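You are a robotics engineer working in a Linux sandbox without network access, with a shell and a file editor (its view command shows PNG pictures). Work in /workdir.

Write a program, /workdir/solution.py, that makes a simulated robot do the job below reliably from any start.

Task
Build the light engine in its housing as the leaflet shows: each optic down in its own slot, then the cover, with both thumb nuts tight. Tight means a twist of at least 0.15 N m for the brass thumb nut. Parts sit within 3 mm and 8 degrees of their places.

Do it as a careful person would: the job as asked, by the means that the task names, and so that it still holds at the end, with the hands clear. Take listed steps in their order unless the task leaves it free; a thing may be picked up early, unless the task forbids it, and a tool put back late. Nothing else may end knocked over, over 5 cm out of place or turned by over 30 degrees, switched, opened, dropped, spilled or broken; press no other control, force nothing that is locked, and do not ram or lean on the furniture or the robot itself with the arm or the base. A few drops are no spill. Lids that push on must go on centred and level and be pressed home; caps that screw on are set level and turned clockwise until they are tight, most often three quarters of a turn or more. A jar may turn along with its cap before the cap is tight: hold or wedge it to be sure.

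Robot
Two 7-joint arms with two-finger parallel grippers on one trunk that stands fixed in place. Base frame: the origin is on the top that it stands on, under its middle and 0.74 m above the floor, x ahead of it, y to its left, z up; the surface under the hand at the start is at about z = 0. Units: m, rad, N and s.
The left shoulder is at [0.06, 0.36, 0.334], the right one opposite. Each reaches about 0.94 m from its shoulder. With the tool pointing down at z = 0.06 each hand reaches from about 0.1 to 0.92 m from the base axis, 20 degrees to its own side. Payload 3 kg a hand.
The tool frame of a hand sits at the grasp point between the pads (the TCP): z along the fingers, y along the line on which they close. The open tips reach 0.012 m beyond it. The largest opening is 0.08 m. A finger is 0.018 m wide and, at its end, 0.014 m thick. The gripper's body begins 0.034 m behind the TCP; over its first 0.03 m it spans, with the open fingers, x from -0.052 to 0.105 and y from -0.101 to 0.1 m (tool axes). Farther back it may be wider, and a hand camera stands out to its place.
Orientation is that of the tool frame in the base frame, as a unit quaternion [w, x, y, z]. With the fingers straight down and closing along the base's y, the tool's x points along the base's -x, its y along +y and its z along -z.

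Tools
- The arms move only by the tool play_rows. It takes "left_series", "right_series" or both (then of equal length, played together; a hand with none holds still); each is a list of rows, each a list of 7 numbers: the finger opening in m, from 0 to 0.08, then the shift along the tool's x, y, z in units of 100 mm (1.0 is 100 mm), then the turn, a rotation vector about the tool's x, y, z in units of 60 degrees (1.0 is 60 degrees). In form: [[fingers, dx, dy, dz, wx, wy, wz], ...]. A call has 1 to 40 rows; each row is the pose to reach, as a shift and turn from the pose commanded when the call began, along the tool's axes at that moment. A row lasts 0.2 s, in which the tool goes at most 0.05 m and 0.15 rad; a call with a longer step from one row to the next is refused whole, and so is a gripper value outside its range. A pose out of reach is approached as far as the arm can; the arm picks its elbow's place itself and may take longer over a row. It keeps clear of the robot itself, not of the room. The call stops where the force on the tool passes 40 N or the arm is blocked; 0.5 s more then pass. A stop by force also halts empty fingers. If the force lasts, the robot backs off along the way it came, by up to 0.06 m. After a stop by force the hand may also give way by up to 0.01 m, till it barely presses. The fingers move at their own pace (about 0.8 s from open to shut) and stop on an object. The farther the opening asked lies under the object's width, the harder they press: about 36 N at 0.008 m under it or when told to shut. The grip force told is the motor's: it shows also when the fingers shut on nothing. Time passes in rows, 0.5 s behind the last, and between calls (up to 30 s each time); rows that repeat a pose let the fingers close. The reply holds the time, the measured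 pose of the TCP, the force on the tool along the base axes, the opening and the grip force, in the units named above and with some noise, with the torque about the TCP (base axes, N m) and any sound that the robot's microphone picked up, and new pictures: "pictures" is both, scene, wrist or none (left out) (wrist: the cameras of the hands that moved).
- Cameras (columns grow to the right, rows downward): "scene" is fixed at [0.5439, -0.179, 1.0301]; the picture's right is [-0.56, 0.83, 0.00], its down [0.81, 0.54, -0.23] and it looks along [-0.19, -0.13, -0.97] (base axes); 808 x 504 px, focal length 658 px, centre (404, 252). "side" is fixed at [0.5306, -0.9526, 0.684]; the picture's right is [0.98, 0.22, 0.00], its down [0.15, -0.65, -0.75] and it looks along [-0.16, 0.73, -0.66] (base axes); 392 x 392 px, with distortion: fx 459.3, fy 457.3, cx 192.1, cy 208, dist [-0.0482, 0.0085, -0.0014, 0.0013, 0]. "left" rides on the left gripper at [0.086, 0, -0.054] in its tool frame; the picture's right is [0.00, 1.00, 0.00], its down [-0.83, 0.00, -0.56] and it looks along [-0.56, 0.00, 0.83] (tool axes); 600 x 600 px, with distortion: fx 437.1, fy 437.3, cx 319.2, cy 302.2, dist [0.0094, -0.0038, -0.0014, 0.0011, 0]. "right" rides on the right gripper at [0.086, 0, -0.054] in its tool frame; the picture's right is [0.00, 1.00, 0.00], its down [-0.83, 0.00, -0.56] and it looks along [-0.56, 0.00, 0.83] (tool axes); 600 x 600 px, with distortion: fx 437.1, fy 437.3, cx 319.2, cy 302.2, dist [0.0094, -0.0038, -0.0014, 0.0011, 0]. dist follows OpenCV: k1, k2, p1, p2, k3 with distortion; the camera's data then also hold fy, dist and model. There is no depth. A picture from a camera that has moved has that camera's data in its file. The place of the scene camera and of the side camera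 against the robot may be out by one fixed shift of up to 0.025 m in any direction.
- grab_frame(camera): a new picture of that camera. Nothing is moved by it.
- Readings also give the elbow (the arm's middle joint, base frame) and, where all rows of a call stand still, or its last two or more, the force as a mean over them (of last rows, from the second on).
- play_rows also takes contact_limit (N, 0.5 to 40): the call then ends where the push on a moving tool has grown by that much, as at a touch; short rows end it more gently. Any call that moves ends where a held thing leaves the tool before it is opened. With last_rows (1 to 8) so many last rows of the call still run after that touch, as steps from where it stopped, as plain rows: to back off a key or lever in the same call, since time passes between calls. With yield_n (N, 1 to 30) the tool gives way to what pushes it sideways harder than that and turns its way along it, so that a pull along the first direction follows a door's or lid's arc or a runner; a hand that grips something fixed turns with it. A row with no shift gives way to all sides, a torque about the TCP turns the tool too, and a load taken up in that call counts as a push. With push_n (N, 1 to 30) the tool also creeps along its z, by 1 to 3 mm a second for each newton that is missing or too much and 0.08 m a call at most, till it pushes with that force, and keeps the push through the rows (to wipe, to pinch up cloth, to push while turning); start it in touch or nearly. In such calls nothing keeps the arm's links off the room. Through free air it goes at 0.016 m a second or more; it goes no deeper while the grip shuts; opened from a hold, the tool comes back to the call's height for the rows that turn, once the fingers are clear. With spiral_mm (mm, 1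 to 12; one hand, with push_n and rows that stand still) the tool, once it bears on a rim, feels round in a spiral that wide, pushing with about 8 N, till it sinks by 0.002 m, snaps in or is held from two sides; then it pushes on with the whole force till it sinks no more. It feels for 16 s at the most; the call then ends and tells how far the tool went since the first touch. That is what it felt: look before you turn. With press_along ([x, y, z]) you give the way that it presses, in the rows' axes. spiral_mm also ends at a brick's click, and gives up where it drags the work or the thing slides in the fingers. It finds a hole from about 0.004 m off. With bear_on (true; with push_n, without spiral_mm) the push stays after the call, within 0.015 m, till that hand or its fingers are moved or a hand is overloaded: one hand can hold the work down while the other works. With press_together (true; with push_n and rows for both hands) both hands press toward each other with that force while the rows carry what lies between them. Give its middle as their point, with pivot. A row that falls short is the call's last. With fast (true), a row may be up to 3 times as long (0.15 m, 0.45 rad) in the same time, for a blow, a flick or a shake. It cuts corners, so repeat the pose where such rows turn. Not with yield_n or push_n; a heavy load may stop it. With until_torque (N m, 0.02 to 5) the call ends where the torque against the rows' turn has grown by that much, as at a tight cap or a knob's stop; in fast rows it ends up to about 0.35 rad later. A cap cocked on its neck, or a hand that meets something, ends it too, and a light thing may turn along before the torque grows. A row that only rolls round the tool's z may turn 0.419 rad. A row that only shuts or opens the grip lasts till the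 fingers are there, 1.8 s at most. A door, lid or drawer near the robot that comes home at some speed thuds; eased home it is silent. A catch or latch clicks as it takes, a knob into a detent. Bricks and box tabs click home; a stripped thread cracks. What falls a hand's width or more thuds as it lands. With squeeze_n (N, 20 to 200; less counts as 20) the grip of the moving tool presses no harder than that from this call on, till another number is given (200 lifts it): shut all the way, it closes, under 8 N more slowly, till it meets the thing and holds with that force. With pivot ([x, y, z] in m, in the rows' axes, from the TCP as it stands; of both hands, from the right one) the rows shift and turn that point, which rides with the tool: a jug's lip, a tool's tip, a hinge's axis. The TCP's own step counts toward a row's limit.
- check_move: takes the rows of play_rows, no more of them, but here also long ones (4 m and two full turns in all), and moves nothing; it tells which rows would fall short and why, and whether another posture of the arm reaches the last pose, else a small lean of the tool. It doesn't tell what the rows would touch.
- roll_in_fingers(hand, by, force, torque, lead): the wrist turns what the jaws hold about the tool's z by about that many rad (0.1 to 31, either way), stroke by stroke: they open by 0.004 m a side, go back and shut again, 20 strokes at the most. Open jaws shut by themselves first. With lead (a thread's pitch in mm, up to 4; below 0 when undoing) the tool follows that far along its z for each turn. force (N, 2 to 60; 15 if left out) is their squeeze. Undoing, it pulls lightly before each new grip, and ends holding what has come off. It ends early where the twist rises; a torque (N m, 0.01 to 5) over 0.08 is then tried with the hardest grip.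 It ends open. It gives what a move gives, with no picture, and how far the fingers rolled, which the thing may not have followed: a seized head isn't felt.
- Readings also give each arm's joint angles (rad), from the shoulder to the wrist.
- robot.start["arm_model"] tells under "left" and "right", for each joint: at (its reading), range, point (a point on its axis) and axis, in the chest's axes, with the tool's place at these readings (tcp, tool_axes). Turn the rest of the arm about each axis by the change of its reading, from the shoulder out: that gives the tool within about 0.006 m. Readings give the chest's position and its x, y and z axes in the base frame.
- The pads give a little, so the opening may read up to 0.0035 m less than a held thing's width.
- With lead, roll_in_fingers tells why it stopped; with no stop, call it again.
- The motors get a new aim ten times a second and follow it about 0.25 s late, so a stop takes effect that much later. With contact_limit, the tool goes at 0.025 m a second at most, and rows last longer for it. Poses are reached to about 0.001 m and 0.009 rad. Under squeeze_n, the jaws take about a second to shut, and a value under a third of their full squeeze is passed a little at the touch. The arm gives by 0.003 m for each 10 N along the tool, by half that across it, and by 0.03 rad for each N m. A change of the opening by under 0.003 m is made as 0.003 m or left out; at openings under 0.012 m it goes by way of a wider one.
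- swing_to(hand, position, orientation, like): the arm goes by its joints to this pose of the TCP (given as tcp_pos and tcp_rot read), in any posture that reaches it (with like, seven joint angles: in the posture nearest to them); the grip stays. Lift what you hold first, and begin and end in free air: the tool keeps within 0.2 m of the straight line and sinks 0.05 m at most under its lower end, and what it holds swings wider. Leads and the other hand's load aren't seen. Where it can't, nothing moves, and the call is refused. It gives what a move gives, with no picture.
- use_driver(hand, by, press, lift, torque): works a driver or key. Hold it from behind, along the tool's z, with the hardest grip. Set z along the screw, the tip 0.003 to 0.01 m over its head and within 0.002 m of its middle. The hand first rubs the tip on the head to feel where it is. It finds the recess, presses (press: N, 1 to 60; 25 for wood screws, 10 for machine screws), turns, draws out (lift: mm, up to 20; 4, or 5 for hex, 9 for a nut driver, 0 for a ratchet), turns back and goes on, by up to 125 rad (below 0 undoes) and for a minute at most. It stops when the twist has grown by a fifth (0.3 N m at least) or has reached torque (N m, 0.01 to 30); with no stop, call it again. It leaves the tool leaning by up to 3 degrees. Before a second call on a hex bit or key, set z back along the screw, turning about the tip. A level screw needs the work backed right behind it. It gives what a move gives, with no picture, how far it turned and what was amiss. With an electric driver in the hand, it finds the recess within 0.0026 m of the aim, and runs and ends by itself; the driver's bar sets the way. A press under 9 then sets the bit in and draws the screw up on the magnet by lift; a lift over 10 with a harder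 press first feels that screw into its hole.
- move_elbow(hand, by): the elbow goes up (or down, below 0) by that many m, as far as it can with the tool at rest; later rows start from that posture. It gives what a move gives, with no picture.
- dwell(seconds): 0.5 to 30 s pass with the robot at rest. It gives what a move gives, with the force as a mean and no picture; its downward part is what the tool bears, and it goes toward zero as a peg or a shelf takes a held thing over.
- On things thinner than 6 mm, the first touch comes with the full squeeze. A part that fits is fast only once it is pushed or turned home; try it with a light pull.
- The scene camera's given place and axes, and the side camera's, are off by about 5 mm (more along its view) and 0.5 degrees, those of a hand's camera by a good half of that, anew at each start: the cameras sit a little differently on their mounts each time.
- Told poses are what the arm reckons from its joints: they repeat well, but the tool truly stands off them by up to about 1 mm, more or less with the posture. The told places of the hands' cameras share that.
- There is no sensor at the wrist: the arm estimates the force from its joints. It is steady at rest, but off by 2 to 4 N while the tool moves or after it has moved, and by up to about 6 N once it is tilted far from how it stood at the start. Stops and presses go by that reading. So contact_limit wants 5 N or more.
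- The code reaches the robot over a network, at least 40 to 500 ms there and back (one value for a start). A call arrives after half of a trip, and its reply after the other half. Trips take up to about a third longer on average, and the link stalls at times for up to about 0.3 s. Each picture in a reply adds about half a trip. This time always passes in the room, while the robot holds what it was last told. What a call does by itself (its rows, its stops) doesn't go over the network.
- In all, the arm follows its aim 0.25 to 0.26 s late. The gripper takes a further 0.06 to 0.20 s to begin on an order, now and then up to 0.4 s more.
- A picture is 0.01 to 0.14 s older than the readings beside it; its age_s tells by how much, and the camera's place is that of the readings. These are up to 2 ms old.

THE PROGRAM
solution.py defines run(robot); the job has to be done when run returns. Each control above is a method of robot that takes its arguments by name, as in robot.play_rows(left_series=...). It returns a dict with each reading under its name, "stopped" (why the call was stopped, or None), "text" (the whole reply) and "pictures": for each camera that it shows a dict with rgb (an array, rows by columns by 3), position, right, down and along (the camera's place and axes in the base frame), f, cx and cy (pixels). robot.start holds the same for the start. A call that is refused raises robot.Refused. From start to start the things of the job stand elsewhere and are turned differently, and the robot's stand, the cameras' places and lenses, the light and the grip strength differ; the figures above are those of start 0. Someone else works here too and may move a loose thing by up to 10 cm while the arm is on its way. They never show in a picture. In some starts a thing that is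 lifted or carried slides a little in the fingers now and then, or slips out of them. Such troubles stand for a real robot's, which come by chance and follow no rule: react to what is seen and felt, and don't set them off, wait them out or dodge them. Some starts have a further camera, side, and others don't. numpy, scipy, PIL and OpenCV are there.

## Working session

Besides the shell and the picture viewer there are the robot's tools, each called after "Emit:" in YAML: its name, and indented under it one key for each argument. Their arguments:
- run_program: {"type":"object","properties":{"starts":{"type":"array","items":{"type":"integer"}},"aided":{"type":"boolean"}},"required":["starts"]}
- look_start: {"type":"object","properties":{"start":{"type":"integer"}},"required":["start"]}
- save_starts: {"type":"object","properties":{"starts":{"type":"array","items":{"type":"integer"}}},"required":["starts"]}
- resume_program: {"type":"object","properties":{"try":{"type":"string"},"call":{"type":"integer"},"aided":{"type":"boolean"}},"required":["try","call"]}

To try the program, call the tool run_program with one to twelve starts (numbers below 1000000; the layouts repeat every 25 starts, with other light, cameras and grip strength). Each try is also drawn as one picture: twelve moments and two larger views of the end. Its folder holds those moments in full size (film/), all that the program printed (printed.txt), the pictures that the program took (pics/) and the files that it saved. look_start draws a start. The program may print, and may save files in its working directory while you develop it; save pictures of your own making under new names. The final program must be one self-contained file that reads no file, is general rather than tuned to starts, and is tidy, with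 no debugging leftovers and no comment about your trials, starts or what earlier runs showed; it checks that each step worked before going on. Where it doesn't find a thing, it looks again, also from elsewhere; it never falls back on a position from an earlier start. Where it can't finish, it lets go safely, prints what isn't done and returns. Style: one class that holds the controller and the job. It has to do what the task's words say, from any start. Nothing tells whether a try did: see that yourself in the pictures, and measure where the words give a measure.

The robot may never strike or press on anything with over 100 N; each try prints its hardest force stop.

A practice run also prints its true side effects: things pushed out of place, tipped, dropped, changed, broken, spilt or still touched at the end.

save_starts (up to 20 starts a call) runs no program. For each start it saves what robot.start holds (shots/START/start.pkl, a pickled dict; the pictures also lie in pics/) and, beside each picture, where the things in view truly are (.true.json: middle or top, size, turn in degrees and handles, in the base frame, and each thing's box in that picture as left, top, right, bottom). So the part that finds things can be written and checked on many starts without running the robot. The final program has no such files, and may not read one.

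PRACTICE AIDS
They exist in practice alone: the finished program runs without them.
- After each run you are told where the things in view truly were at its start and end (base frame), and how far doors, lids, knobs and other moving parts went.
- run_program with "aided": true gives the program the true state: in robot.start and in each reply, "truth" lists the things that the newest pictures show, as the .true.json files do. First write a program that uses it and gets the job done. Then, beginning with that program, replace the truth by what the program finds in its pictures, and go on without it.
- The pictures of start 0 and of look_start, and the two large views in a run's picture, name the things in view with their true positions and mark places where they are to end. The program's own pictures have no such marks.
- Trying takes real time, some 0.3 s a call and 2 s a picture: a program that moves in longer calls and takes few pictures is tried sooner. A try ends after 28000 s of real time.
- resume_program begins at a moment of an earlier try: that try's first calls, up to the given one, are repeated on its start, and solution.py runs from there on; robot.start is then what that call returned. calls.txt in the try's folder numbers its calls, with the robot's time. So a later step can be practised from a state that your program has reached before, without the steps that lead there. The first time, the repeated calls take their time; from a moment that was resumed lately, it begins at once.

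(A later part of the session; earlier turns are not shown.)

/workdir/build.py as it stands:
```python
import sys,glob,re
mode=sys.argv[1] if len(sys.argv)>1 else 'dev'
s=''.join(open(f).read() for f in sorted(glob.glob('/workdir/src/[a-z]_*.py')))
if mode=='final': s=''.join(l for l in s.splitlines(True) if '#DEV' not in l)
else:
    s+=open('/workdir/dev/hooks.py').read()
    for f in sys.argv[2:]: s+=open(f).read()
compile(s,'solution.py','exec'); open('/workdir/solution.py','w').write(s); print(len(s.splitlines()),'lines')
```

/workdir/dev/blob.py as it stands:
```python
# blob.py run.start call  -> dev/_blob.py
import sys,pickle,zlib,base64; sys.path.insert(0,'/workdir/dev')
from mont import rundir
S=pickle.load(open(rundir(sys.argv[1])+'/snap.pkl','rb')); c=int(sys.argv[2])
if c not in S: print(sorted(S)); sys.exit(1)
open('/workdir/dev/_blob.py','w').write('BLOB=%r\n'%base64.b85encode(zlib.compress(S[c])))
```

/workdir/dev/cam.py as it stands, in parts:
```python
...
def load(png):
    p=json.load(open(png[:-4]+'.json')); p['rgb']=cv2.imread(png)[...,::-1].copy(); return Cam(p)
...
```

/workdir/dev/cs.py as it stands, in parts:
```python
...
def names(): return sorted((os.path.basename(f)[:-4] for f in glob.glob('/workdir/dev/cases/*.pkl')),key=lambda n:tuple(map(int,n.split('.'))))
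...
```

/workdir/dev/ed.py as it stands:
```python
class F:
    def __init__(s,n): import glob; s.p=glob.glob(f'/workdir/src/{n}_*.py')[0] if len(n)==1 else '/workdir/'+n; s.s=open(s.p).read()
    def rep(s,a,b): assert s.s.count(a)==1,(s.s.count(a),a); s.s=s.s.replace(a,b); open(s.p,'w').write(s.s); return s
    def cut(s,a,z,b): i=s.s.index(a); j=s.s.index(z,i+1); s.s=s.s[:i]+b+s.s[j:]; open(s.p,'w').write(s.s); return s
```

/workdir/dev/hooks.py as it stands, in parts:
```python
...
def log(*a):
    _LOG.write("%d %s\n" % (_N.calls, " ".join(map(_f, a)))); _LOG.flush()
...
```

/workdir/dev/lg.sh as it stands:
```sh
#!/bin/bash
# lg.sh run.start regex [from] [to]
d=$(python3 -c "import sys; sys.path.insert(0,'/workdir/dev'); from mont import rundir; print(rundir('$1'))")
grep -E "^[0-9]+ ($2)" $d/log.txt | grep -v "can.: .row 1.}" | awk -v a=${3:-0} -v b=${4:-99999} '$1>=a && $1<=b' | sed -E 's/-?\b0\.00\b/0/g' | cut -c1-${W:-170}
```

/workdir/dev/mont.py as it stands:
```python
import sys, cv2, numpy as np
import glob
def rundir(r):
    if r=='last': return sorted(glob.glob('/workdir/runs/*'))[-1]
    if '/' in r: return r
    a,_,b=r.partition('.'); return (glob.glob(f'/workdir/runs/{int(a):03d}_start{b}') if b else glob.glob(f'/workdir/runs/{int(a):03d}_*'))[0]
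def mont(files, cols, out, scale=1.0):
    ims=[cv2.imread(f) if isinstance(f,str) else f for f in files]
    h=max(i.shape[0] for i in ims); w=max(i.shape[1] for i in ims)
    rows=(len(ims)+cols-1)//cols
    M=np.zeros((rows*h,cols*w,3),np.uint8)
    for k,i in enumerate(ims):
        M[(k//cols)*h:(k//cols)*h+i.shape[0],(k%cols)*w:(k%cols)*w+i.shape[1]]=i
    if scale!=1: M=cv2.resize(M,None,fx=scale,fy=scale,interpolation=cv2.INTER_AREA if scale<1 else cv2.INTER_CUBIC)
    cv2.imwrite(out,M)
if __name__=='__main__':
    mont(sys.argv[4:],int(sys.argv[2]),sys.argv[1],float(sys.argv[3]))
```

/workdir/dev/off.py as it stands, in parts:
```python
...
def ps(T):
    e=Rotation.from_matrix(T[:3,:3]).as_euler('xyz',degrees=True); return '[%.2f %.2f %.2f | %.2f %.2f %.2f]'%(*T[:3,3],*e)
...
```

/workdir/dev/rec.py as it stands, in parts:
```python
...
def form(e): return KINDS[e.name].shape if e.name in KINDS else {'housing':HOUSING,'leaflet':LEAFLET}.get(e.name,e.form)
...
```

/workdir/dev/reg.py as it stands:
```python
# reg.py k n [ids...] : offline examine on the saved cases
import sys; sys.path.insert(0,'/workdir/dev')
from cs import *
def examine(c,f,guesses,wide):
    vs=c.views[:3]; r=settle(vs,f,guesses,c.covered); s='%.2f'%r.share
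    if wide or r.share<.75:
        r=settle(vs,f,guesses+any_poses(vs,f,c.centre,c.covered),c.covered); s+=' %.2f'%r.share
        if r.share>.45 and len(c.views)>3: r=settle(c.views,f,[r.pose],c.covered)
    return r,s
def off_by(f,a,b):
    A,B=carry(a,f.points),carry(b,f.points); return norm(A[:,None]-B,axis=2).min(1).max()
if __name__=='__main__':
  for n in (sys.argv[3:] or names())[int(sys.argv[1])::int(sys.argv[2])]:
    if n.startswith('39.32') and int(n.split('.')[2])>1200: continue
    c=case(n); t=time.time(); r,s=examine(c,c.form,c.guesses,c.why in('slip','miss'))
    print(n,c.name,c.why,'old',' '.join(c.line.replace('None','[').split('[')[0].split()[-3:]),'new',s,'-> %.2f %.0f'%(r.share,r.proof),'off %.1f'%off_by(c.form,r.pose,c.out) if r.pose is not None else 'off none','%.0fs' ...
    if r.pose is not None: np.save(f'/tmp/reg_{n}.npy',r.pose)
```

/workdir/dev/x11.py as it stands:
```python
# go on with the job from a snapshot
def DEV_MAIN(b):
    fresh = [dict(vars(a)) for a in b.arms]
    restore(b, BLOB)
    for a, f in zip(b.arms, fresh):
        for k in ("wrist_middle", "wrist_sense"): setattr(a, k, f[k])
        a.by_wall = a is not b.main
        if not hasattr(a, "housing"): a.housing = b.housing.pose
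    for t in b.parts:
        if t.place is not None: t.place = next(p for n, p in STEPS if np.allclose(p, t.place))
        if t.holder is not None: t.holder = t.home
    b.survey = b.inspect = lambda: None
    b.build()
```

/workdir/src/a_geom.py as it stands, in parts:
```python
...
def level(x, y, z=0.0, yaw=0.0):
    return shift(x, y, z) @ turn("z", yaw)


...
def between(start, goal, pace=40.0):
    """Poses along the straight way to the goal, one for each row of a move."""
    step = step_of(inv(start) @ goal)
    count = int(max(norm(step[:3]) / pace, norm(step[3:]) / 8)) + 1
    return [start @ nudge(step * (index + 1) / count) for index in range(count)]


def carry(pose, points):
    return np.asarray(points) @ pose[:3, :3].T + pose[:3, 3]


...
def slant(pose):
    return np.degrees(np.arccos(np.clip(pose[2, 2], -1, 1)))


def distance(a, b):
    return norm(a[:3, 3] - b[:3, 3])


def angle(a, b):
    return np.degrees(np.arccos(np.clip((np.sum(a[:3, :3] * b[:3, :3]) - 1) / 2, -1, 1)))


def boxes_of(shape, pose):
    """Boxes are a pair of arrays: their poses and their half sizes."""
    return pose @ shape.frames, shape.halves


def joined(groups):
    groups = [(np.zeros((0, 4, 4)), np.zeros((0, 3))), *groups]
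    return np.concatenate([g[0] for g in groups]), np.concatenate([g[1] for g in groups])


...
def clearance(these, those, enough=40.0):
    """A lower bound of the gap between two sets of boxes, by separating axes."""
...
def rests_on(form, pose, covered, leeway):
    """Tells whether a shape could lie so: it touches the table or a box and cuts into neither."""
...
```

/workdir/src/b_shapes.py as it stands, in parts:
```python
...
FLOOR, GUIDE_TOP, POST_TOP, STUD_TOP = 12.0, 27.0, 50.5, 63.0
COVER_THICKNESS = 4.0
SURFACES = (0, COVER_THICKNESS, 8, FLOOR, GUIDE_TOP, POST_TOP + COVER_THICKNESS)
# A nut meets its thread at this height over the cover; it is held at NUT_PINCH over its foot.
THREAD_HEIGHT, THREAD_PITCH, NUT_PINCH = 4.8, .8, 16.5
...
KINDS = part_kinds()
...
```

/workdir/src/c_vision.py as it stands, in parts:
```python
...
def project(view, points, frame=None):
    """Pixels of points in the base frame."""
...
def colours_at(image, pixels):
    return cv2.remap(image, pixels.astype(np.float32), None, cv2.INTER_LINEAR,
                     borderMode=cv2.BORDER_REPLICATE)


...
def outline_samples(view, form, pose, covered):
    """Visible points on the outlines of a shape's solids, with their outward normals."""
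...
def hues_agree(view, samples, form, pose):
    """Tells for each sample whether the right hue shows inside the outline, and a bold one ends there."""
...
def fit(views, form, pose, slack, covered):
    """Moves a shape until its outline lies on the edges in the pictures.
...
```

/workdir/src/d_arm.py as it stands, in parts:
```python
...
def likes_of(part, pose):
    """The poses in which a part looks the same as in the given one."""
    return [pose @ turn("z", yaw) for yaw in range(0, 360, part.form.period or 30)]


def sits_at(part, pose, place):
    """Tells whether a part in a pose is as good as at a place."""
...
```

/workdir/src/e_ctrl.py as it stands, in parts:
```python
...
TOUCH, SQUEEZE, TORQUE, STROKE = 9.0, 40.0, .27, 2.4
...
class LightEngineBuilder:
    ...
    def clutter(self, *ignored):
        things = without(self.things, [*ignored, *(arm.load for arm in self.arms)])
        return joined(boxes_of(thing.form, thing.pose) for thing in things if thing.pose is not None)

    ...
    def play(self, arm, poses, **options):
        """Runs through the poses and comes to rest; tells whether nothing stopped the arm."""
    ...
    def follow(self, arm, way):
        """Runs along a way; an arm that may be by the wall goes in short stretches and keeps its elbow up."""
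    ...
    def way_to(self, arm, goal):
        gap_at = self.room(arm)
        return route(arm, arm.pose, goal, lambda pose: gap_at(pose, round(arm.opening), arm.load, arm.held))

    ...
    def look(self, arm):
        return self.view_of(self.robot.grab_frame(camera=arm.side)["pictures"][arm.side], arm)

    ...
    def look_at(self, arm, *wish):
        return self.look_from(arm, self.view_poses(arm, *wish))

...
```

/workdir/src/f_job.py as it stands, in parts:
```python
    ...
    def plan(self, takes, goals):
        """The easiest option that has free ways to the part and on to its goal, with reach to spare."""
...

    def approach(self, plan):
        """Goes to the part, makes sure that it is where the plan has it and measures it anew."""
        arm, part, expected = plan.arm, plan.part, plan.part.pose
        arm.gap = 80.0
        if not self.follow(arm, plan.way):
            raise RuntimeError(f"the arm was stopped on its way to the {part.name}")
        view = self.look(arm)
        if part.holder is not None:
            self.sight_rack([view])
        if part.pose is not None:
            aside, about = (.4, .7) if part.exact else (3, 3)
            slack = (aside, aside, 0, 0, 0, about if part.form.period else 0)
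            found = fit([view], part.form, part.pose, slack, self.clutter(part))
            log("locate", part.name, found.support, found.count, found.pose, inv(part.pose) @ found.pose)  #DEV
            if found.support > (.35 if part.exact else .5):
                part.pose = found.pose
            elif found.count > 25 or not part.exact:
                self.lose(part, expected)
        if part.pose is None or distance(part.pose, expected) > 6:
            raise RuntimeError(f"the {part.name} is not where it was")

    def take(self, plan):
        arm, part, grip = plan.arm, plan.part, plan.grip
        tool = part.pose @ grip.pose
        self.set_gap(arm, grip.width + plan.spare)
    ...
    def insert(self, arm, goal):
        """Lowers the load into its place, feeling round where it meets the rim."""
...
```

```bash
cd /workdir && python3 - <<'EOF'
import sys; sys.path.insert(0,'dev')
from ed import F
b=F('b')
b.rep('''    """period is the turn about z after which the shape looks the same; 0 if it is round."""
''','''    """period is the turn about z after which the shape looks the same; 0 if it is round.

    A long shape is looked at from farther off, which leaves more doubt about its place.
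    """
''')
b.rep('''                  middle=(points.min(axis=0) + points.max(axis=0)) / 2,
''','''                  middle=(points.min(axis=0) + points.max(axis=0)) / 2, doubt=max(2.5, np.ptp(points) / 75),
''')
F('c').rep("if rests_on(form, found.pose, covered, 2.5)),","if rests_on(form, found.pose, covered, form.doubt)),")
F('d').cut('def sits_at(','\n\n\n','''def sits_at(part, pose, place):
    """Tells whether a part in a pose is as good as at a place."""
    near = norm(carry(pose, part.form.middle) - carry(place, part.form.middle)) < part.form.doubt
    if not part.form.period:
        return near and slant(inv(place) @ pose) < 6
    return near and min(angle(pose, like) for like in likes_of(part, place)) < 6''')
EOF
cat dev/cs.py; python3 dev/mkcases.py 50.89; ls dev/cases | grep "^50.89"; python3 dev/reg.py 0 1 50.89.707 50.89.728 50.89.746; python3 - <<'EOF'
import pickle,glob,sys
sys.path.insert(0,'/workdir/dev')
from cs import *
print([n for n in names() if pickle.load(open(f'/workdir/dev/cases/{n}.pkl','rb')).name=='cover'])
EOF
```

```text
import sys,os; sys.path.insert(0,'/workdir/dev')
os.environ['OMP_NUM_THREADS']=os.environ['OPENBLAS_NUM_THREADS']='1'
import off
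from off import *
cv2.setNumThreads(1)
def names(): return sorted((os.path.basename(f)[:-4] for f in glob.glob('/workdir/dev/cases/*.pkl')),key=lambda n:tuple(map(int,n.split('.'))))
def case(n):
    c=pickle.load(open(f'/workdir/dev/cases/{n}.pkl','rb')); c.id=n
    for v in c.views: v.image=cv2.imdecode(v.png,1).astype(np.float32)
    c.form=KINDS[c.name].shape; c.views=[masked(v,c.form,c.framed,c.filled,c.alike) for v in c.views]
    return c
def pic(c,v,pose,size=200,text='',f=None):
    f=f or c.form; m=carry(pose,f.middle); cc=project(v,m); h=.8*np.ptp(f.points,axis=0).max()*v.fx/norm(m-v.frame[:3,3]); z=size/2/h
    M=np.array([[z,0,size/2-z*cc[0]],[0,z,size/2-z*cc[1]]]); im=cv2.warpAffine((255*(v.image[...,::-1]/255)**.7).astype(np.uint8),M,(size,size),flags=cv2.INTER_CUBIC)
    for p in outline_samples(v,f,pose,joined([c.covered,v.robot])).pixels: cv2.circle(im,tuple(np.round((M[:,:2]@p+M[:,2])*4).astype(int).tolist()),2+size//200,(0,255,0),-1,8,2)
    im=im[::-1,::-1].copy(); cv2.putText(im,text,(2,12),0,.42,(0,255,255),1); return im
def hard(c):
    z=carry(c.out,c.form.points)[:,2].min(); up=min(slant(c.out),180-slant(c.out))<4
    return not(up and (z<2 or c.name in PLATES and z<14 and c.why!='miss')) and not c.line.split()[-1]=='None'
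50.89 24
50.89.194.pkl
50.89.228.pkl
50.89.254.pkl
50.89.601.pkl
50.89.707.pkl
50.89.728.pkl
50.89.746.pkl
50.89.755.pkl
50.89.774.pkl
50.89.792.pkl
50.89.801.pkl
50.89.811.pkl
50.89.820.pkl
50.89.838.pkl
50.89.847.pkl
50.89.857.pkl
50.89.875.pkl
50.89.900.pkl
50.89.909.pkl
50.89.930.pkl
50.89.940.pkl
50.89.951.pkl
50.89.97.pkl
50.89.973.pkl
50.89.707 cover other old 6 0.00 0.00 new 0.80 -> 0.80 260 off 9.9 10s
50.89.728 cover other old 6 0.00 0.00 new 0.71 0.71 -> 0.71 398 off 0.8 56s
50.89.746 cover other old 6 0.00 0.00 new 0.62 0.62 -> 0.67 334 off 0.6 56s
['39.32.1086', '39.51.951', '39.51.974', '39.51.996', '43.52.420', '43.55.768', '43.63.583', '50.89.707', '50.89.728', '50.89.746', '50.89.755', '50.89.774', '50.89.792', '50.89.801', '50.89.811', '50.89.820', '50.89.838', '50.89.847', '50.89.857', '50.89.875', '50.89.900', '50.89.909', '50.89.930', '50.89.940', '50.89.951', '50.89.973']
```

```bash
cd /workdir && for c in 755 774 792 801 811 820 838 847 857 875 900 909 930 940 951 973; do rm dev/cases/50.89.$c.pkl; done; python3 - <<'EOF'
import sys; sys.path.insert(0,'dev')
from off import *
for n in (707,728,746): print(ps(np.load(f'/tmp/reg_50.89.{n}.npy')))
from ed import F
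F('b').rep("COVER_THICKNESS = 4.0\n","COVER_THICKNESS = 4.0\nCOVER_HOLES = [(x, 0, COVER_THICKNESS) for x in (-149, 149)]\n")
f=F('f')
f.cut('    def approach(self, plan):','        view = self.look(arm)','''    def gauge(self, plan):
        """Measures the cover from close above its holes, as they show too aslant from over its handle."""
        arm, part = plan.arm, plan.part
        views = [self.look_at(arm, hole, 170, 17) for hole in carry(part.pose, COVER_HOLES)]
        plan.way = self.way_to(arm, plan.way[-1])
        return fit(list(filter(None, views)), part.form, part.pose, (3, 3, 0, 0, 0, 1), self.clutter(part))

    def approach(self, plan):
        """Goes to the part, makes sure that it is where the plan has it and measures it anew."""
        arm, part, expected = plan.arm, plan.part, plan.part.pose
        arm.gap = 80.0
        gauged = part.name == "cover" and self.gauge(plan)
        if not (plan.way and self.follow(arm, plan.way)):
            raise RuntimeError(f"the arm was stopped on its way to the {part.name}")
''')
f.rep('''            raise RuntimeError(f"the {part.name} is not where it was")
''','''            raise RuntimeError(f"the {part.name} is not where it was")
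        if gauged: log("gauged", gauged.support, gauged.count, len(gauged.matches), inv(part.pose) @ gauged.pose)  #DEV
        if gauged and gauged.support > .5 and distance(gauged.pose, part.pose) < 5:
            part.pose = gauged.pose
''')
EOF
grep -n "STEP cover" runs/050_start89/log.txt runs/043_start50/log.txt; python3 dev/blob.py 50.89 649 && python3 build.py dev dev/_blob.py dev/x11.py
```

```text
[455.36 -118.15 4.66 | -3.81 0.17 -29.86]
[457.43 -120.59 -2.17 | -1.71 -0.23 -29.94]
[457.96 -120.85 -2.42 | 1.36 0.29 150.09]
runs/050_start89/log.txt:315:649 STEP cover
runs/043_start50/log.txt:255:502 STEP cover
2104 lines
```

Emit:
resume_program:
  try: "050_start89"
  call: 649

```text
start 89: the program ran to its end; ended at 2640 s after 368 calls; force stops 0; side effects: none; picture: runs/053_start89/film.png
truly, at the start (base frame, m): ultraviolet filter middle [0.582, -0.377, 0.027], turned -78.0 degrees; lens array middle [0.488, -0.397, 0.027], turned -78.0 degrees; lens array middle [0.533, -0.455, 0.027], turned -78.0 degrees; polarising converter middle [0.627, -0.435, 0.027], turned -78.0 degrees; condenser middle [0.439, -0.475, 0.027], turned -78.0 degrees; yellow colour splitter middle [0.501, -0.462, 0.027], turned -78.0 degrees; pink colour splitter middle [0.519, -0.391, 0.027], turned -78.0 degrees; fold mirror middle [0.425, -0.41, 0.027], turned -78.0 degrees; fold mirror middle [0.595, -0.442, 0.027], turned -78.0 degrees; fold mirror middle [0.613, -0.371, 0.027], turned -78.0 degrees; relay lens middle [0.55, -0.384, 0.027], turned -78.0 degrees; blue picture panel middle [0.564, -0.449, 0.034], turned -78.0 degrees; green picture panel middle [0.456, -0.404, 0.034], turned -78.0 degrees; red picture panel middle [0.47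, -0.468, 0.034], turned -78.0 degrees; cross prism middle [0.229, -0.416, 0.017], turned 65.0 degrees; flanged objective middle [0.161, -0.246, 0.02], turned -81.0 degrees
truly, at the end (base frame, m): ultraviolet filter middle [0.244, -0.064, 0.031], turned 45.0 degrees; lens array middle [0.261, -0.081, 0.031], turned 45.0 degrees; lens array middle [0.278, -0.098, 0.031], turned 45.0 degrees; polarising converter middle [0.295, -0.115, 0.031], turned 45.0 degrees; condenser middle [0.314, -0.134, 0.031], turned 45.0 degrees; yellow colour splitter middle [0.344, -0.164, 0.031], turned -90.0 degrees; pink colour splitter middle [0.381, -0.201, 0.031], turned -90.0 degrees; fold mirror middle [0.296, -0.212, 0.031], turned -90.0 degrees; fold mirror middle [0.419, -0.239, 0.031], turned -90.0 degrees; fold mirror middle [0.37, -0.287, 0.031], turned 0.0 degrees; relay lens middle [0.395, -0.263, 0.031], turned -45.0 degrees; blue picture panel middle [0.316, -0.232, 0.038], turned -135.0 degrees; green picture panel middle [0.35, -0.232, 0.038], turned -45.0 degrees; red picture panel middle [0.35, -0.267, 0.038], turned -135.0 degrees; cross prism middle [0.333, -0.249, 0.029], turned 45.0 degrees; flanged objective middle [0.296, -0.287, 0.032], turned -45.0 degrees
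All optics sit in their slots, the cover is on and both thumb nuts are tight.
```

```bash
cd /workdir && grep -vE "^[0-9]+ (roll |stroke|closing)" runs/053_start89/log.txt | cut -c1-150; grep " stroke" runs/053_start89/log.txt | tr -d '[],' | awk '{a=$5<0?-$5:$5; b=$12<0?-$12:$12; if(a>m)m=a; if(b>m)m=b} END{print "max j3",m}'
```

```text
1 STEP cover
5 elbow left [0.908, -0.684, -0.23, 2.093, -0.15, 1.717, 0.178] 68.94 [-756.59 273.83 631.69]
6 raised [0.578, -0.656, -0.03, 2.094, -0.023, 1.703, 0.024] 9.25 39.00
8 option right cover 15.98 [0.00 0.00 20.50 | 180.00 0.00 180.00] 10 [75, 436, 20, 26, 0, 0] [36, 344, 70, 54, 0, 0]
12 short (row 8: the arm would meet the other arm; short by 0.037 m and 0.052 rad; no clear posture reaches the last pose from he
13 short (row 11: the arm would meet the other arm; short by 0.029 m and 0.087 rad; no clear posture reaches the last pose from h
18 locate cover 0.85 536 [174.27 60.33 0.00 | 0.00 0.00 146.32] [0.72 0.23 0.00 | 0.00 0.00 0.20]
18 gauged 0.84 306 2 [2.46 0.31 -0.00 | 0.00 0.00 -0.19]
24 gripped 9.70 [-1.10 2.40 4.20] [-0.10 0.12 -0.70 | 0.00 0.00 -0.04]
28 housing 0.98 42 [0.16 -0.00 0.08 | 0.00 -0.00 -0.01]
29 STOP touch
29 lowered 1.38 [0.84 -0.02 -1.38 | 0.24 -0.25 0.16] [-2.80 0.60 0.10] [0.349, 0.08, 0.253, 2.887]
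35 seat cover 2 0.89 0.87 642 [-1.41 -0.21 -1.41 | 0.84 -0.49 -0.09]
35 STEP nut
39 option left nut 19.79 [0.00 0.00 16.50 | 180.00 0.00 60.00] 22 [-88, 512, 16, 13, 0, 0] [-67, 446, 70, -22, 0, 0]
44 locate nut 0.95 150 [73.29 -152.77 0.00 | 0.00 0.00 0.00] [-2.15 -1.15 0.00 | 0.00 0.00 0.00]
50 gripped 22.20 [0.10 2.20 0.20] [-1.21 0.36 0.00 | -0.06 0.10 -0.00]
55 housing 1.00 19 [0.73 -0.50 0.49 | 0.04 -0.02 -0.11]
56 STOP touch
56 lowered 0.71 [-0.29 0.21 -0.71 | 0.16 -0.03 0.00] [0.20 -0.40 0.30] [0.646, 0.286, 0.468, 2.552]
59 nut 0.93 213 [-0.69 0.70 6.08 | -0.00 0.00 0.00] [0.40 -0.01 21.21 | 179.94 0.04 127.40] [0.812, 0.267, 0.318, 2.56, -0.26, 0.335, 0.185]
74 nut 0.95 214 [-0.49 1.19 3.94 | -0.00 0.00 0.00] [0.02 -0.52 20.91 | -179.69 -0.26 118.45] [0.641, 0.29, 0.468, 2.552, -0.365, 0.356, 0.101]
89 nut 0.93 214 [-0.11 0.80 1.65 | -0.00 0.00 0.00] [0.52 -0.07 18.01 | -179.92 -0.15 117.79] [0.635, 0.3, 0.469, 2.548, -0.393, 0.351, 0.11]
101 STOP touch
101 elbow left [0.227, 0.428, 0.822, 2.512, -0.78, 0.447, -1.689] 114.64 [-435.78 282.90 599.39]
102 raised [0.672, 0.298, 0.433, 2.552, -0.379, 0.339, -1.97] 48.59 33.90
105 nut 0.93 215 [-0.41 0.99 1.40 | -0.00 0.00 0.00] [-0.22 0.35 16.21 | -179.83 -0.07 116.74] [0.803, 0.281, 0.321, 2.559, -0.274, 0.325, 0.009]
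115 STOP touch
115 elbow left [0.527, 0.33, 0.562, 2.539, -0.494, 0.356, -0.452] 67.01 [-448.33 237.80 611.24]
116 raised [0.829, 0.283, 0.3, 2.557, -0.243, 0.318, -0.634] 33.34 33.10
121 nut 0.93 216 [-0.48 0.97 1.06 | -0.00 0.00 0.00] [0.26 -0.66 16.81 | -179.83 -0.08 119.51] [0.698, 0.295, 0.414, 2.552, -0.349, 0.339, 0.11]
123 STEP nut
123 takes nut 0.00 17
128 short (row 23: the arm would meet the robot's body; short by 0.008 m and 0.0 rad; another posture of the arm reaches the last 
129 short (row 22: the arm would meet the robot's body; short by 0.004 m and 0.0 rad; another posture of the arm reaches the last 
130 short (row 22: the arm would meet the robot's body; short by 0.015 m and 0.07 rad; another posture of the arm reaches the last
131 short (row 22: the arm would meet the robot's body; short by 0.011 m and 0.0 rad; another posture of the arm reaches the last 
131 takes nut 0.50 18
132 short (row 23: the arm would meet the robot's body; short by 0.011 m and 0.0 rad; another posture of the arm reaches the last 
133 short (row 23: the arm would meet the robot's body; short by 0.008 m and 0.0 rad; another posture of the arm reaches the last 
134 short (row 23: the arm would meet the robot's body; short by 0.011 m and 0.0 rad; another posture of the arm reaches the last 
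135 short (row 23: the arm would meet the robot's body; short by 0.004 m and 0.0 rad; another posture of the arm reaches the last 
136 short (row 23: the arm would meet the robot's body; short by 0.008 m and 0.0 rad; another posture of the arm reaches the last 
137 short (row 23: the arm would meet the robot's body; short by 0.004 m and 0.0 rad; another posture of the arm reaches the last 
138 short (row 22: the arm would meet the robot's body; short by 0.004 m and 0.0 rad; another posture of the arm reaches the last 
139 short (row 22: the arm would meet the robot's body; short by 0.007 m and 0.0 rad; another posture of the arm reaches the last 
140 short (row 22: the arm would meet the robot's body; short by 0.004 m and 0.0 rad; another posture of the arm reaches the last 
141 short (row 22: the arm would meet the robot's body; short by 0.007 m and 0.0 rad; another posture of the arm reaches the last 
142 short (row 22: the arm would meet the robot's body; short by 0.015 m and 0.07 rad; another posture of the arm reaches the last
143 short (row 27: the arm would meet the robot's body; short by 0.032 m and 0.0 rad; another posture of the arm reaches the last 
144 short (row 22: the arm would meet the robot's body; short by 0.015 m and 0.07 rad; another posture of the arm reaches the last
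145 short (row 28: the arm would meet the robot's body; short by 0.032 m and 0.0 rad; another posture of the arm reaches the last 
146 short (row 22: the arm would meet the robot's body; short by 0.011 m and 0.0 rad; another posture of the arm reaches the last 
147 short (row 22: the arm would meet the robot's body; short by 0.014 m and 0.052 rad; another posture of the arm reaches the las
148 short (row 22: the arm would meet the robot's body; short by 0.011 m and 0.0 rad; another posture of the arm reaches the last 
149 short (row 23: the arm would meet the robot's body; short by 0.014 m and 0.0 rad; no clear posture reaches the last pose from 
149 takes nut 0.00 17
149 takes nut 2.50 24
150 short (row 23: the arm would meet the robot's body; short by 0.014 m and 0.0 rad; no clear posture reaches the last pose from 
151 short (row 22: the arm would meet the robot's body; short by 0.014 m and 0.052 rad; no clear posture reaches the last pose fro
152 short (row 21: the arm would meet the robot's body; short by 0.004 m and 0.0 rad; another posture of the arm reaches the last 
153 short (row 22: the arm would meet the robot's body; short by 0.014 m and 0.052 rad; no clear posture reaches the last pose fro
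154 short (row 22: the arm would meet the robot's body; short by 0.014 m and 0.0 rad; no clear posture reaches the last pose from 
155 short (row 23: the arm would meet the robot's body; short by 0.018 m and 0.0 rad; no clear posture reaches the last pose from 
155 SETBACK no hand can get at the nut
156 short (row 23: the arm would meet the robot's body; short by 0.033 m and 0.14 rad; no clear posture reaches the last pose from
166 rack 0.00 0 [526.76 -423.23 -1.46 | 0.00 0.00 -77.55]
166 candidate nut 3 0.14 -22.45 [-38.70 -253.41 66.62 | 80.03 82.84 -76.57]
166 examined nut 3 0.14 -22.45 [-38.70 -253.41 66.62 | 80.03 82.84 -76.57]
169 seek nut 0.51 0.89 37 [73.98 -241.47 0.00 | 0.00 0.00 11.25]
170 short (row 29: the arm would meet the robot's body; short by 0.012 m and 0.087 rad; no clear posture reaches the last pose fro
180 rack 0.00 0 [526.76 -423.23 -1.46 | 0.00 0.00 -77.55]
180 candidate nut 3 0.52 10.98 [69.57 -241.05 16.04 | 171.15 10.03 10.38]
181 short (row 20: the arm would meet the robot's body; short by 0.007 m and 0.07 rad; no clear posture reaches the last pose from
190 examined nut 6 0.00 0.00 None
191 short (row 18: the arm would meet the robot's body; short by 0.006 m and 0.105 rad; no clear posture reaches the last pose fro
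200 rack 0.00 0 [526.76 -423.23 -1.46 | 0.00 0.00 -77.55]
200 candidate nut 3 0.10 -20.44 [-49.54 -259.27 62.09 | 170.37 0.62 89.30]
200 examined nut 3 0.10 -20.44 [-49.54 -259.27 62.09 | 170.37 0.62 89.30]
211 short (row 19: the arm would meet the robot's body; short by 0.01 m and 0.035 rad; no clear posture reaches the last pose from
212 short (row 17: the arm would meet the robot's body; short by 0.035 m and 0.087 rad; no clear posture reaches the last pose fro
213 short (row 19: the arm would meet the robot's body; short by 0.01 m and 0.035 rad; no clear posture reaches the last pose from
214 short (row 19: the arm would meet the robot's body; short by 0.023 m and 0.07 rad; another posture of the arm reaches the last
215 short (row 18: the arm would meet the robot's body; short by 0.009 m and 0.017 rad; another posture of the arm reaches the las
216 short (row 29: the arm would meet the robot's body; short by 0.011 m and 0.07 rad; no clear posture reaches the last pose from
217 short (row 19: the arm would meet the other arm; short by 0.034 m and 0.0 rad; no clear posture reaches the last pose from her
218 short (row 17: the arm would meet the robot's body; short by 0.035 m and 0.087 rad; no clear posture reaches the last pose fro
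219 short (row 17: the arm would meet the other arm; short by 0.018 m and 0.035 rad; no clear posture reaches the last pose from h
220 short (row 18: the arm would meet the robot's body; short by 0.009 m and 0.017 rad; another posture of the arm reaches the las
221 short (row 19: the arm would meet the robot's body; short by 0.01 m and 0.035 rad; no clear posture reaches the last pose from
222 short (row 21: the arm would meet the robot's body; short by 0.026 m and 0.087 rad; no clear posture reaches the last pose fro
223 short (row 20: the arm would meet the robot's body; short by 0.019 m and 0.052 rad; another posture of the arm reaches the las
226 unroll [0.557, -0.302, 0.506, 1.868, 0.059, 1.798, -0.208] [-64.95 417.13 505.20 39.11 3.44 15.16] 2075.30
227 unrolled [1.044, -0.258, 0.099, 1.866, -0.033, 1.796, -0.103] [-0.17 0.45 -0.34 | 0.09 -0.07 0.01] 2077.10 33.50
230 elbow left [0.998, 0.572, 1.183, 1.553, -0.454, 1.97, 0.145] 115.24 [-445.81 121.58 583.89]
231 raised [0.997, 0.572, 1.185, 1.555, -0.454, 1.969, 0.145] 115.24 33.50
232 elbow left [1.026, 0.75, 1.075, 1.761, -0.593, 1.674, 0.234] 150.88 [-403.60 108.95 539.14]
233 raised [1.054, 0.716, 1.031, 1.766, -0.562, 1.655, 0.211] 141.52 33.50
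234 rack 0.00 0 [526.76 -423.23 -1.46 | 0.00 0.00 -77.55]
234 candidate nut 3 0.04 -38.97 [33.14 -40.78 9.44 | -81.65 -76.97 -87.36]
234 examined nut 3 0.04 -38.97 [33.14 -40.78 9.44 | -81.65 -76.97 -87.36]
236 elbow left [0.995, 0.588, 1.244, 1.457, -0.468, 2.075, 0.157] 115.78 [-445.82 120.31 583.29]
237 raised [0.997, 0.59, 1.243, 1.457, -0.469, 2.075, 0.157] 115.56 33.50
238 elbow left [0.775, 0.545, 1.389, 1.475, -0.483, 2.042, -0.183] 117.44 [-446.06 158.26 598.24]
239 raised [1.007, 0.304, 0.969, 1.494, -0.284, 1.96, -0.365] 55.37 33.50
242 unroll [0.646, -0.3, 0.618, 2.073, 0.061, 1.248, -2.276] [-74.52 497.55 439.80 -81.39 6.81 -3.57] 2133.30
243 unrolled [1.194, -0.243, 0.136, 2.073, -0.094, 1.25, -2.152] [-0.29 0.11 0.06 | 0.03 0.11 -0.11] 2135.20 33.50
257 rack 0.00 0 [526.76 -423.23 -1.46 | 0.00 0.00 -77.55]
257 examined nut 3 0.87 20.89 [69.76 -240.00 0.81 | -0.03 0.67 14.02]
257 found nut slant 0 [-192.83 -179.50 8.62]   
257 takes nut 0.00 27
260 elbow left [1.114, -0.595, -0.302, 2.351, -0.129, 1.395, 0.368] 64.81 [-719.75 297.63 641.78]
261 raised [0.801, -0.562, -0.054, 2.353, 0.007, 1.386, 0.234] 10.80 33.50
263 short (row 18: the arm would meet the robot's body; short by 0.007 m and 0.0 rad; another posture of the arm reaches the last 
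264 short (row 17: the arm would meet the robot's body; short by 0.004 m and 0.017 rad; another posture of the arm reaches the las
265 short (row 17: the arm would meet the robot's body; short by 0.006 m and 0.0 rad; another posture of the arm reaches the last 
266 short (row 17: the arm would meet the robot's body; short by 0.015 m and 0.0 rad; no clear posture reaches the last pose from 
267 short (row 16: the arm would meet the robot's body; short by 0.017 m and 0.0 rad; no clear posture reaches the last pose from 
267 takes nut 0.50 29
268 short (row 18: the arm would meet the robot's body; short by 0.007 m and 0.0 rad; another posture of the arm reaches the last 
269 short (row 18: the arm would meet the robot's body; short by 0.004 m and 0.0 rad; another posture of the arm reaches the last 
270 short (row 17: the arm would meet the robot's body; short by 0.004 m and 0.017 rad; another posture of the arm reaches the las
271 short (row 18: the arm would meet the robot's body; short by 0.01 m and 0.0 rad; another posture of the arm reaches the last p
272 short (row 18: the arm would meet the robot's body; short by 0.004 m and 0.0 rad; another posture of the arm reaches the last 
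274 option right nut 57.41 [7.24 -1.94 19.75 | 180.00 -50.00 165.00] 23.00 [86, 128, 20, -39, -5, 50] [20, 503, 20, -64, 16, 47]
277 locate nut 0.87 135 [69.41 -240.01 0.10 | -0.00 0.00 106.46] [0.09 0.43 0.00 | 0.00 0.00 -0.00]
284 gripped 21.10 [-1.80 -0.10 -0.20] [-0.62 -0.10 -0.66 | -0.16 0.19 0.04]
289 lowered -0.50 [-0.18 0.03 0.56 | -0.16 0.02 0.50] [0.10 -1.60 2.00] [0.737, 1.0, -0.56, 1.564]
300 rack 0.98 55 [526.97 -424.20 -1.11 | 0.00 0.00 -77.73]
300 examined nut 3 0.96 132.69 [523.90 -184.15 -0.89 | -0.10 0.02 9.23]
300 found nut slant 0 [89.65 180.35 8.80]   
302 option right nut 8.89 [0.00 0.00 16.50 | 180.00 0.00 180.00] 22 [21, 496, 17, 110, 0, 0] [14, 395, 70, -14, 0, 0]
304 locate nut 0.99 144 [524.19 -183.43 0.10 | -0.00 0.00 175.51] [-0.24 -0.73 -0.00 | -0.00 0.00 -0.00]
310 gripped 20.70 [-0.40 -0.70 1.20] [0.12 -1.04 0.00 | 0.00 0.11 0.21]
314 housing 1.00 87 [-0.43 -0.71 0.17 | -0.00 -0.00 0.05]
315 STOP touch
315 lowered 4.54 [-0.25 -0.00 -4.54 | 0.07 0.11 0.01] [-1.40 0.80 -0.10] [1.073, 0.202, -0.723, 2.714]
317 STOP touch
317 lowered 1.64 [0.80 0.22 -1.64 | -0.14 0.02 0.06] [-2.50 -1.50 1.10] [1.049, 0.211, -0.696, 2.712]
320 nut 0.88 196 [-0.01 -0.38 5.75 | -0.00 0.00 0.00] [0.22 0.64 20.84 | -179.96 0.08 -114.00] [0.504, 0.162, -0.222, 2.728, 0.14, 0.257, -1.789]
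335 nut 0.91 195 [0.73 -0.03 3.69 | -0.00 0.00 0.00] [-0.35 -0.20 19.64 | -179.83 0.37 -97.40] [-0.178, 0.176, 0.37, 2.726, -0.23, 0.258, -1.819]
350 nut 0.92 195 [0.57 -0.01 1.55 | -0.00 0.00 0.00] [-0.14 0.29 17.94 | 179.76 -0.08 -95.76] [-0.237, 0.19, 0.419, 2.717, -0.311, 0.267, -1.782]
353 STOP the twist at the wrist rose to the torque asked for
355 nut 0.93 195 [0.77 -0.23 1.17 | -0.00 0.00 0.00] [0.57 0.15 17.54 | -179.88 -0.05 -88.62] [-0.281, 0.197, 0.454, 2.717, -0.346, 0.262, -1.885]
362 STOP the twist at the wrist rose to the torque asked for
364 nut 0.92 196 [1.08 0.10 1.17 | -0.00 0.00 0.00] [0.01 0.43 16.84 | -179.95 -0.21 -84.34] [-0.29, 0.199, 0.459, 2.719, -0.372, 0.255, -1.937]
368 END sim 2640.20 cpu 377.80 wall 297.63
max j3 0.89
```

```bash
cd /workdir && W=170 bash dev/lg.sh 53.89 "roll|stroke|STOP" 88 121 | sed 's/\[\]//' | paste -sd' ' | sed 's/\] \([0-9]\)/]\n\1/g' | cut -c1-190; sed -n '738,770p' runs/053_start89/calls.txt | awk '{print $1,$2,$4}' | paste -sd' '; head -3 runs/053_start89/calls.txt
```

```text
88 stroke [0.155, 0.456, 0.89, 2.506, -0.829, 0.48, -1.993] [0.635, 0.3, 0.469, 2.548, -0.393, 0.351, 0.11]
90 roll 2.41 2   91 stroke [0.159, 0.457, 0.885, 2.506, -0.833, 0.476, -1.984] [0.634, 0.298, 0.469, 2.553, -0.4, 0.342, 0.113]
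92 roll 2.41 3   93 stroke [0.239, 0.414, 0.815, 2.517, -0.745, 0.442, -1.593] [0.649, 0.298, 0.456, 2.553, -0.391, 0.339, 0.169]
94 roll 2.41 2   95 stroke [0.175, 0.449, 0.873, 2.508, -0.829, 0.468, -1.925] [0.63, 0.304, 0.475, 2.548, -0.389, 0.354, 0.106]
96 roll 2.41 2   97 stroke [0.157, 0.459, 0.887, 2.503, -0.831, 0.48, -1.988] [0.635, 0.298, 0.468, 2.55, -0.403, 0.354, 0.117]
98 roll 2.41 2   99 stroke [0.157, 0.457, 0.887, 2.503, -0.822, 0.483, -1.99] [0.651, 0.3, 0.454, 2.552, -0.419, 0.342, 0.141]
100 roll 2.41 2   101 STOP touch 102 stroke [0.168, 0.45, 0.88, 2.506, -0.834, 0.473, -1.97] [0.672, 0.298, 0.433, 2.552, -0.379, 0.339, -1.97]
103 roll 2.41 3   104 stroke [0.152, 0.469, 0.89, 2.503, -0.859, 0.48, -2.986] [0.803, 0.281, 0.321, 2.559, -0.274, 0.325, 0.009]
106 roll 2.41 2   107 stroke [0.239, 0.419, 0.815, 2.517, -0.768, 0.442, -2.044] [0.721, 0.29, 0.394, 2.555, -0.332, 0.335, 0.103]
108 roll 2.41 2   109 stroke [0.202, 0.433, 0.848, 2.512, -0.792, 0.459, -1.967] [0.672, 0.297, 0.435, 2.553, -0.367, 0.337, 0.11]
110 roll 2.41 2   111 stroke [0.195, 0.44, 0.85, 2.51, -0.808, 0.459, -1.977] [0.663, 0.297, 0.445, 2.55, -0.363, 0.346, 0.105]
112 roll 2.41 2   113 stroke [0.183, 0.436, 0.864, 2.513, -0.805, 0.461, -1.984] [0.665, 0.3, 0.443, 2.548, -0.374, 0.349, 0.113]
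114 roll 2.41 2   115 STOP touch 116 stroke [0.185, 0.447, 0.862, 2.506, -0.806, 0.468, -1.977] [0.829, 0.283, 0.3, 2.557, -0.243, 0.318, -0.634]
117 roll 2.41 3   118 stroke [0.157, 0.456, 0.885, 2.513, -0.845, 0.466, -2.594] [0.745, 0.288, 0.372, 2.557, -0.312, 0.33, 0.044]
119 roll 2.41 2   120 stroke [0.209, 0.431, 0.838, 2.515, -0.791, 0.452, -2.025] [0.698, 0.295, 0.414, 2.552, -0.349, 0.339, 0.11]
738 1520.7 grab_frame 739 1529.4 roll_in_fingers 740 1534.4 play_rows 741 1551.1 roll_in_fingers 742 1555.4 play_rows 743 1565.1 roll_in_fingers 744 1570.0 play_rows 745 1578.9 roll_in_fingers 746 1583.9 play_rows 747 1592.8 roll_in_fingers 748 1597.8 play_rows 749 1608.0 roll_in_fingers 750 1610.0 play_rows 751 1611.6 move_elbow 752 1629.5 roll_in_fingers 753 1636.0 play_rows 754 1636.4 grab_frame 755 1645.5 roll_in_fingers 756 1650.6 play_rows 757 1659.5 roll_in_fingers 758 1664.6 play_rows 759 1673.2 roll_in_fingers 760 1678.2 play_rows 761 1687.2 roll_in_fingers 762 1692.3 play_rows 763 1701.2 roll_in_fingers 764 1705.5 play_rows 765 1707.0 move_elbow 766 1723.6 roll_in_fingers 767 1729.4 play_rows 768 1738.3 roll_in_fingers 769 1743.3 play_rows 770 1743.7 grab_frame
1 0.2 s check_move
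2 2.3 s play_rows
3 4.2 s move_elbow
```

```bash
cd /workdir && python3 - <<'EOF'
import sys; sys.path.insert(0,'dev')
from ed import F
f=F('f')
f.rep("self.play(arm, between(arm.pose, centred, 3) + back, contact_limit=TOUCH)","self.play(arm, between(arm.pose, centred, 3) + back, contact_limit=2 * TOUCH)")
EOF
cat dev/six.py; python3 dev/six.py 53.89 nut 70 180 257
```

```text
import sys; sys.path.insert(0,'/workdir/dev')
from rec import *
# d.py run name halfmm call...
R=load(sys.argv[1]); ims=[]; half=float(sys.argv[3])
for c in map(int,sys.argv[4:]):
    e=[e for e in R if e.op=='fit' and e.call==c and sys.argv[2] in e.name]; e=max(e[-6:],key=lambda e:e.support*e.count); vs=views(e); f=form(e)
    for v in vs:
        m=carry(e.out,f.middle); cc=project(v,m); h=half*v.fx/norm(m-v.frame[:3,3]); size=400; z=size/2/h
        M=np.array([[z,0,size/2-z*cc[0]],[0,z,size/2-z*cc[1]]]); im=cv2.warpAffine((255*(v.image[...,::-1]/255)**.7).astype(np.uint8),M,(size,size),flags=cv2.INTER_CUBIC)
        for p in outline_samples(v,f,e.out,joined([e.covered,v.robot])).pixels: cv2.circle(im,tuple(np.round((M[:,:2]@p+M[:,2])*4).astype(int).tolist()),4,(0,255,0),-1,8,2)
        ims.append(im[::-1,::-1].copy())
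mont(ims,3,'/workdir/view/m1.png')
```

View /workdir/view/m1.png

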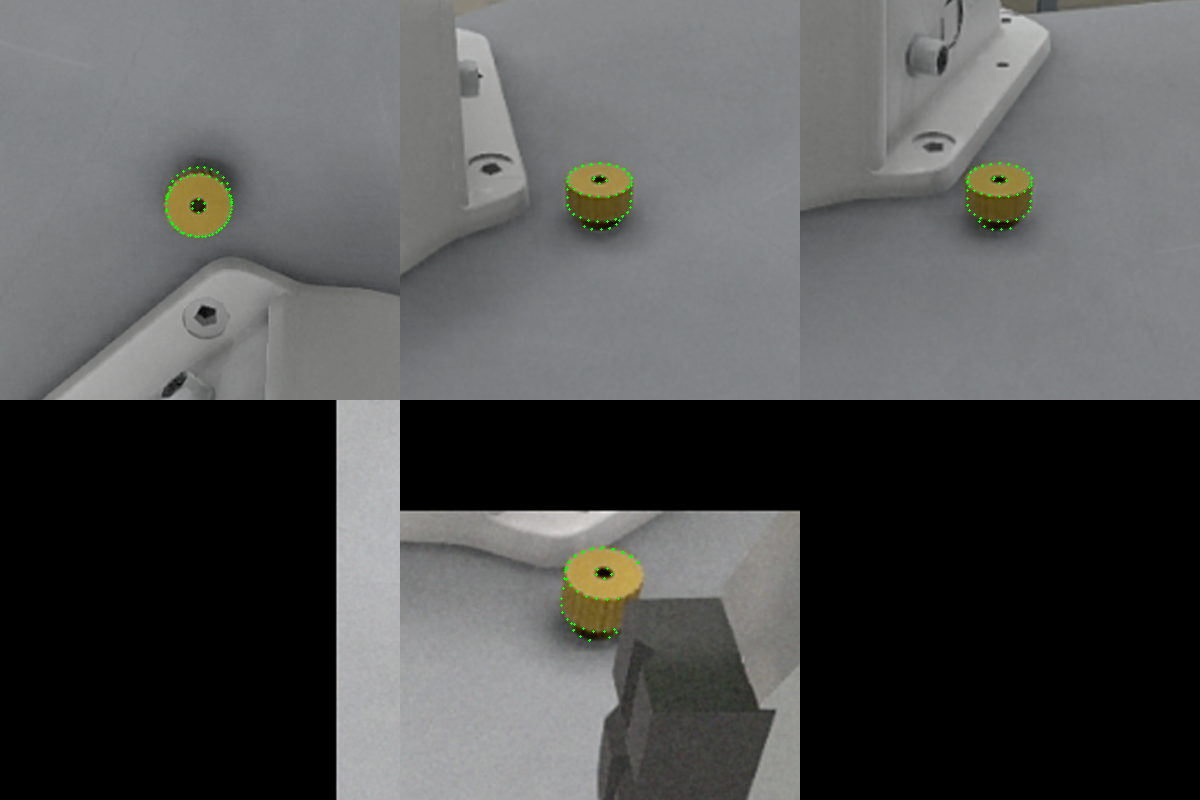

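```bash
cd /workdir && cat > /tmp/n89.py <<'EOF'
import sys; sys.path.insert(0,'/workdir/dev')
from rec import *
R=load('53.89'); f=KINDS['nut'].shape
for c in (166,180,190):
    es=[e for e in R if e.op=='fit' and e.call==c and e.name=='nut']
    for e in es[:3]+es[-3:]: print(c,ps(e.pose),ps(e.out),'%.2f'%e.support,e.count,rests_on(f,e.out,e.covered,2.5))
e=[e for e in R if e.op=='fit' and e.call==180 and e.name=='nut'][0]
fr,h=e.covered; b=boxes_of(f,level(69.7,-240,0))
for i in range(len(h)):
    c=clearance(b,(fr[i:i+1],h[i:i+1]))
    if c<5: print(i,len(h),c,fr[i][:3,3],h[i])
for c in (166,180):
  e=[e for e in R if e.op=='fit' and e.call==c and e.name=='nut'][0]
  for v in views(e):
    r=fit([v],f,level(69.7,-240,0),(1,1,0,0,0,0),e.covered); s=outline_samples(v,f,r.pose,joined([e.covered,v.robot]))
    print(c,ps(v.tool),ps(r.pose),r.support,r.share,r.count,hues_agree(v,s,f,r.pose).mean() if r.count else 0,v.table, colours_at(v.image,project(v,carry(r.pose,[(7,0,16)]))[None])/v.table)
EOF
python3 /tmp/n89.py
```

```text
166 [69.93 -242.80 0.00 | 0.00 0.00 5.62] [70.39 -241.81 -3.22 | -1.59 -0.19 7.93] 0.95 187 False
166 [69.93 -242.80 0.10 | 0.00 0.00 5.62] [70.51 -241.40 -2.82 | -0.15 -0.06 5.25] 0.95 188 False
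166 [69.93 -242.80 0.00 | 0.00 0.00 5.62] [70.39 -241.81 -3.22 | -1.59 -0.19 7.93] 0.95 187 False
166 [-38.62 -253.36 67.00 | 90.93 -7.00 -66.84] [-38.64 -253.36 66.99 | 91.04 -6.99 -66.88] 0.33 112 True
166 [-38.62 -253.36 67.00 | -90.93 7.00 113.16] [-38.64 -253.36 66.99 | -91.04 6.99 113.12] 0.33 112 True
166 [-38.62 -253.36 67.00 | -97.56 -82.94 120.77] [-38.64 -253.36 66.99 | -98.42 -82.93 121.60] 0.33 112 True
180 [69.93 -242.80 0.00 | 0.00 0.00 5.62] [69.07 -242.27 -3.09 | -1.18 0.17 5.33] 0.95 190 False
180 [73.98 -241.47 0.00 | 0.00 0.00 11.25] [69.16 -242.29 -3.05 | -1.25 0.12 10.40] 0.95 190 False
180 [69.93 -242.80 0.10 | 0.00 0.00 5.62] [69.67 -241.95 -2.48 | -0.15 0.00 5.86] 0.90 191 False
180 [69.54 -241.14 16.02 | 171.72 9.30 10.48] [69.57 -241.05 16.04 | 171.15 10.03 10.38] 0.57 159 True
180 [69.54 -241.14 16.02 | -171.72 -9.30 -169.52] [69.57 -241.05 16.04 | -171.15 -10.03 -169.62] 0.57 159 True
180 [69.54 -241.14 16.02 | -170.60 8.17 101.83] [69.57 -241.05 16.04 | -169.86 8.71 101.94] 0.57 159 True
190 [69.57 -241.05 16.04 | 171.15 10.03 10.38] [71.99 -238.56 16.68 | 161.43 13.72 7.82] 0.52 340 True
190 [68.43 -242.52 16.20 | -180.00 -0.00 11.16] [70.06 -241.62 16.10 | 179.91 -0.04 11.23] 0.46 345 True
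190 [71.99 -238.56 16.68 | 161.43 13.72 7.82] [72.13 -237.72 16.86 | 158.25 14.33 6.85] 0.52 340 True
190 [70.45 -240.76 -2.27 | -0.08 0.14 100.89] [70.38 -240.98 -2.49 | -0.32 0.44 100.82] 0.82 410 False
190 [70.45 -240.77 -2.28 | 0.14 0.08 -169.57] [70.39 -240.96 -2.48 | 0.47 0.29 -169.57] 0.82 410 False
190 [70.45 -240.77 -2.28 | -0.14 -0.08 10.43] [70.39 -240.96 -2.48 | -0.47 -0.29 10.43] 0.82 410 False
166 [70.10 -149.20 178.90 | 179.83 -50.99 -89.83] [70.26 -240.26 0.00 | 0.00 0.00 0.00] 0.855072463768116 0.7721355 69 1.0 [ 97.03  99.48 101.1 ] [[[1.29 0.97 0.29]]]
166 [262.60 -242.40 183.10 | 179.97 24.24 -0.12] [74.26 -241.53 0.00 | 0.00 0.00 0.00] 1.0 0.88836503 61 1.0 [ 97.03  99.48 101.1 ] [[[1.55 1.2  0.47]]]
166 [237.10 -146.90 183.80 | -179.92 23.76 30.22] [74.19 -239.12 0.00 | 0.00 0.00 0.00] 1.0 0.88836503 61 1.0 [ 97.03  99.48 101.1 ] [[[1.22 0.97 0.32]]]
180 [120.60 -161.20 171.20 | -180.00 -51.18 -119.99] [69.59 -240.77 0.00 | 0.00 0.00 0.00] 0.8714285714285714 0.78759617 70 1.0 [ 97.03  99.48 101.1 ] [[[1.25 0.95 0.28]]]
180 [267.10 -241.50 177.60 | -179.76 23.65 0.05] [73.51 -241.94 0.00 | 0.00 0.00 0.00] 1.0 0.8899206 62 1.0 [ 97.03  99.48 101.1 ] [[[1.4  1.08 0.41]]]
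180 [241.40 -144.70 176.90 | -179.89 24.48 30.03] [73.18 -240.05 0.00 | 0.00 0.00 0.00] 1.0 0.8899206 62 1.0 [ 97.03  99.48 101.1 ] [[[1.24 0.99 0.33]]]
```

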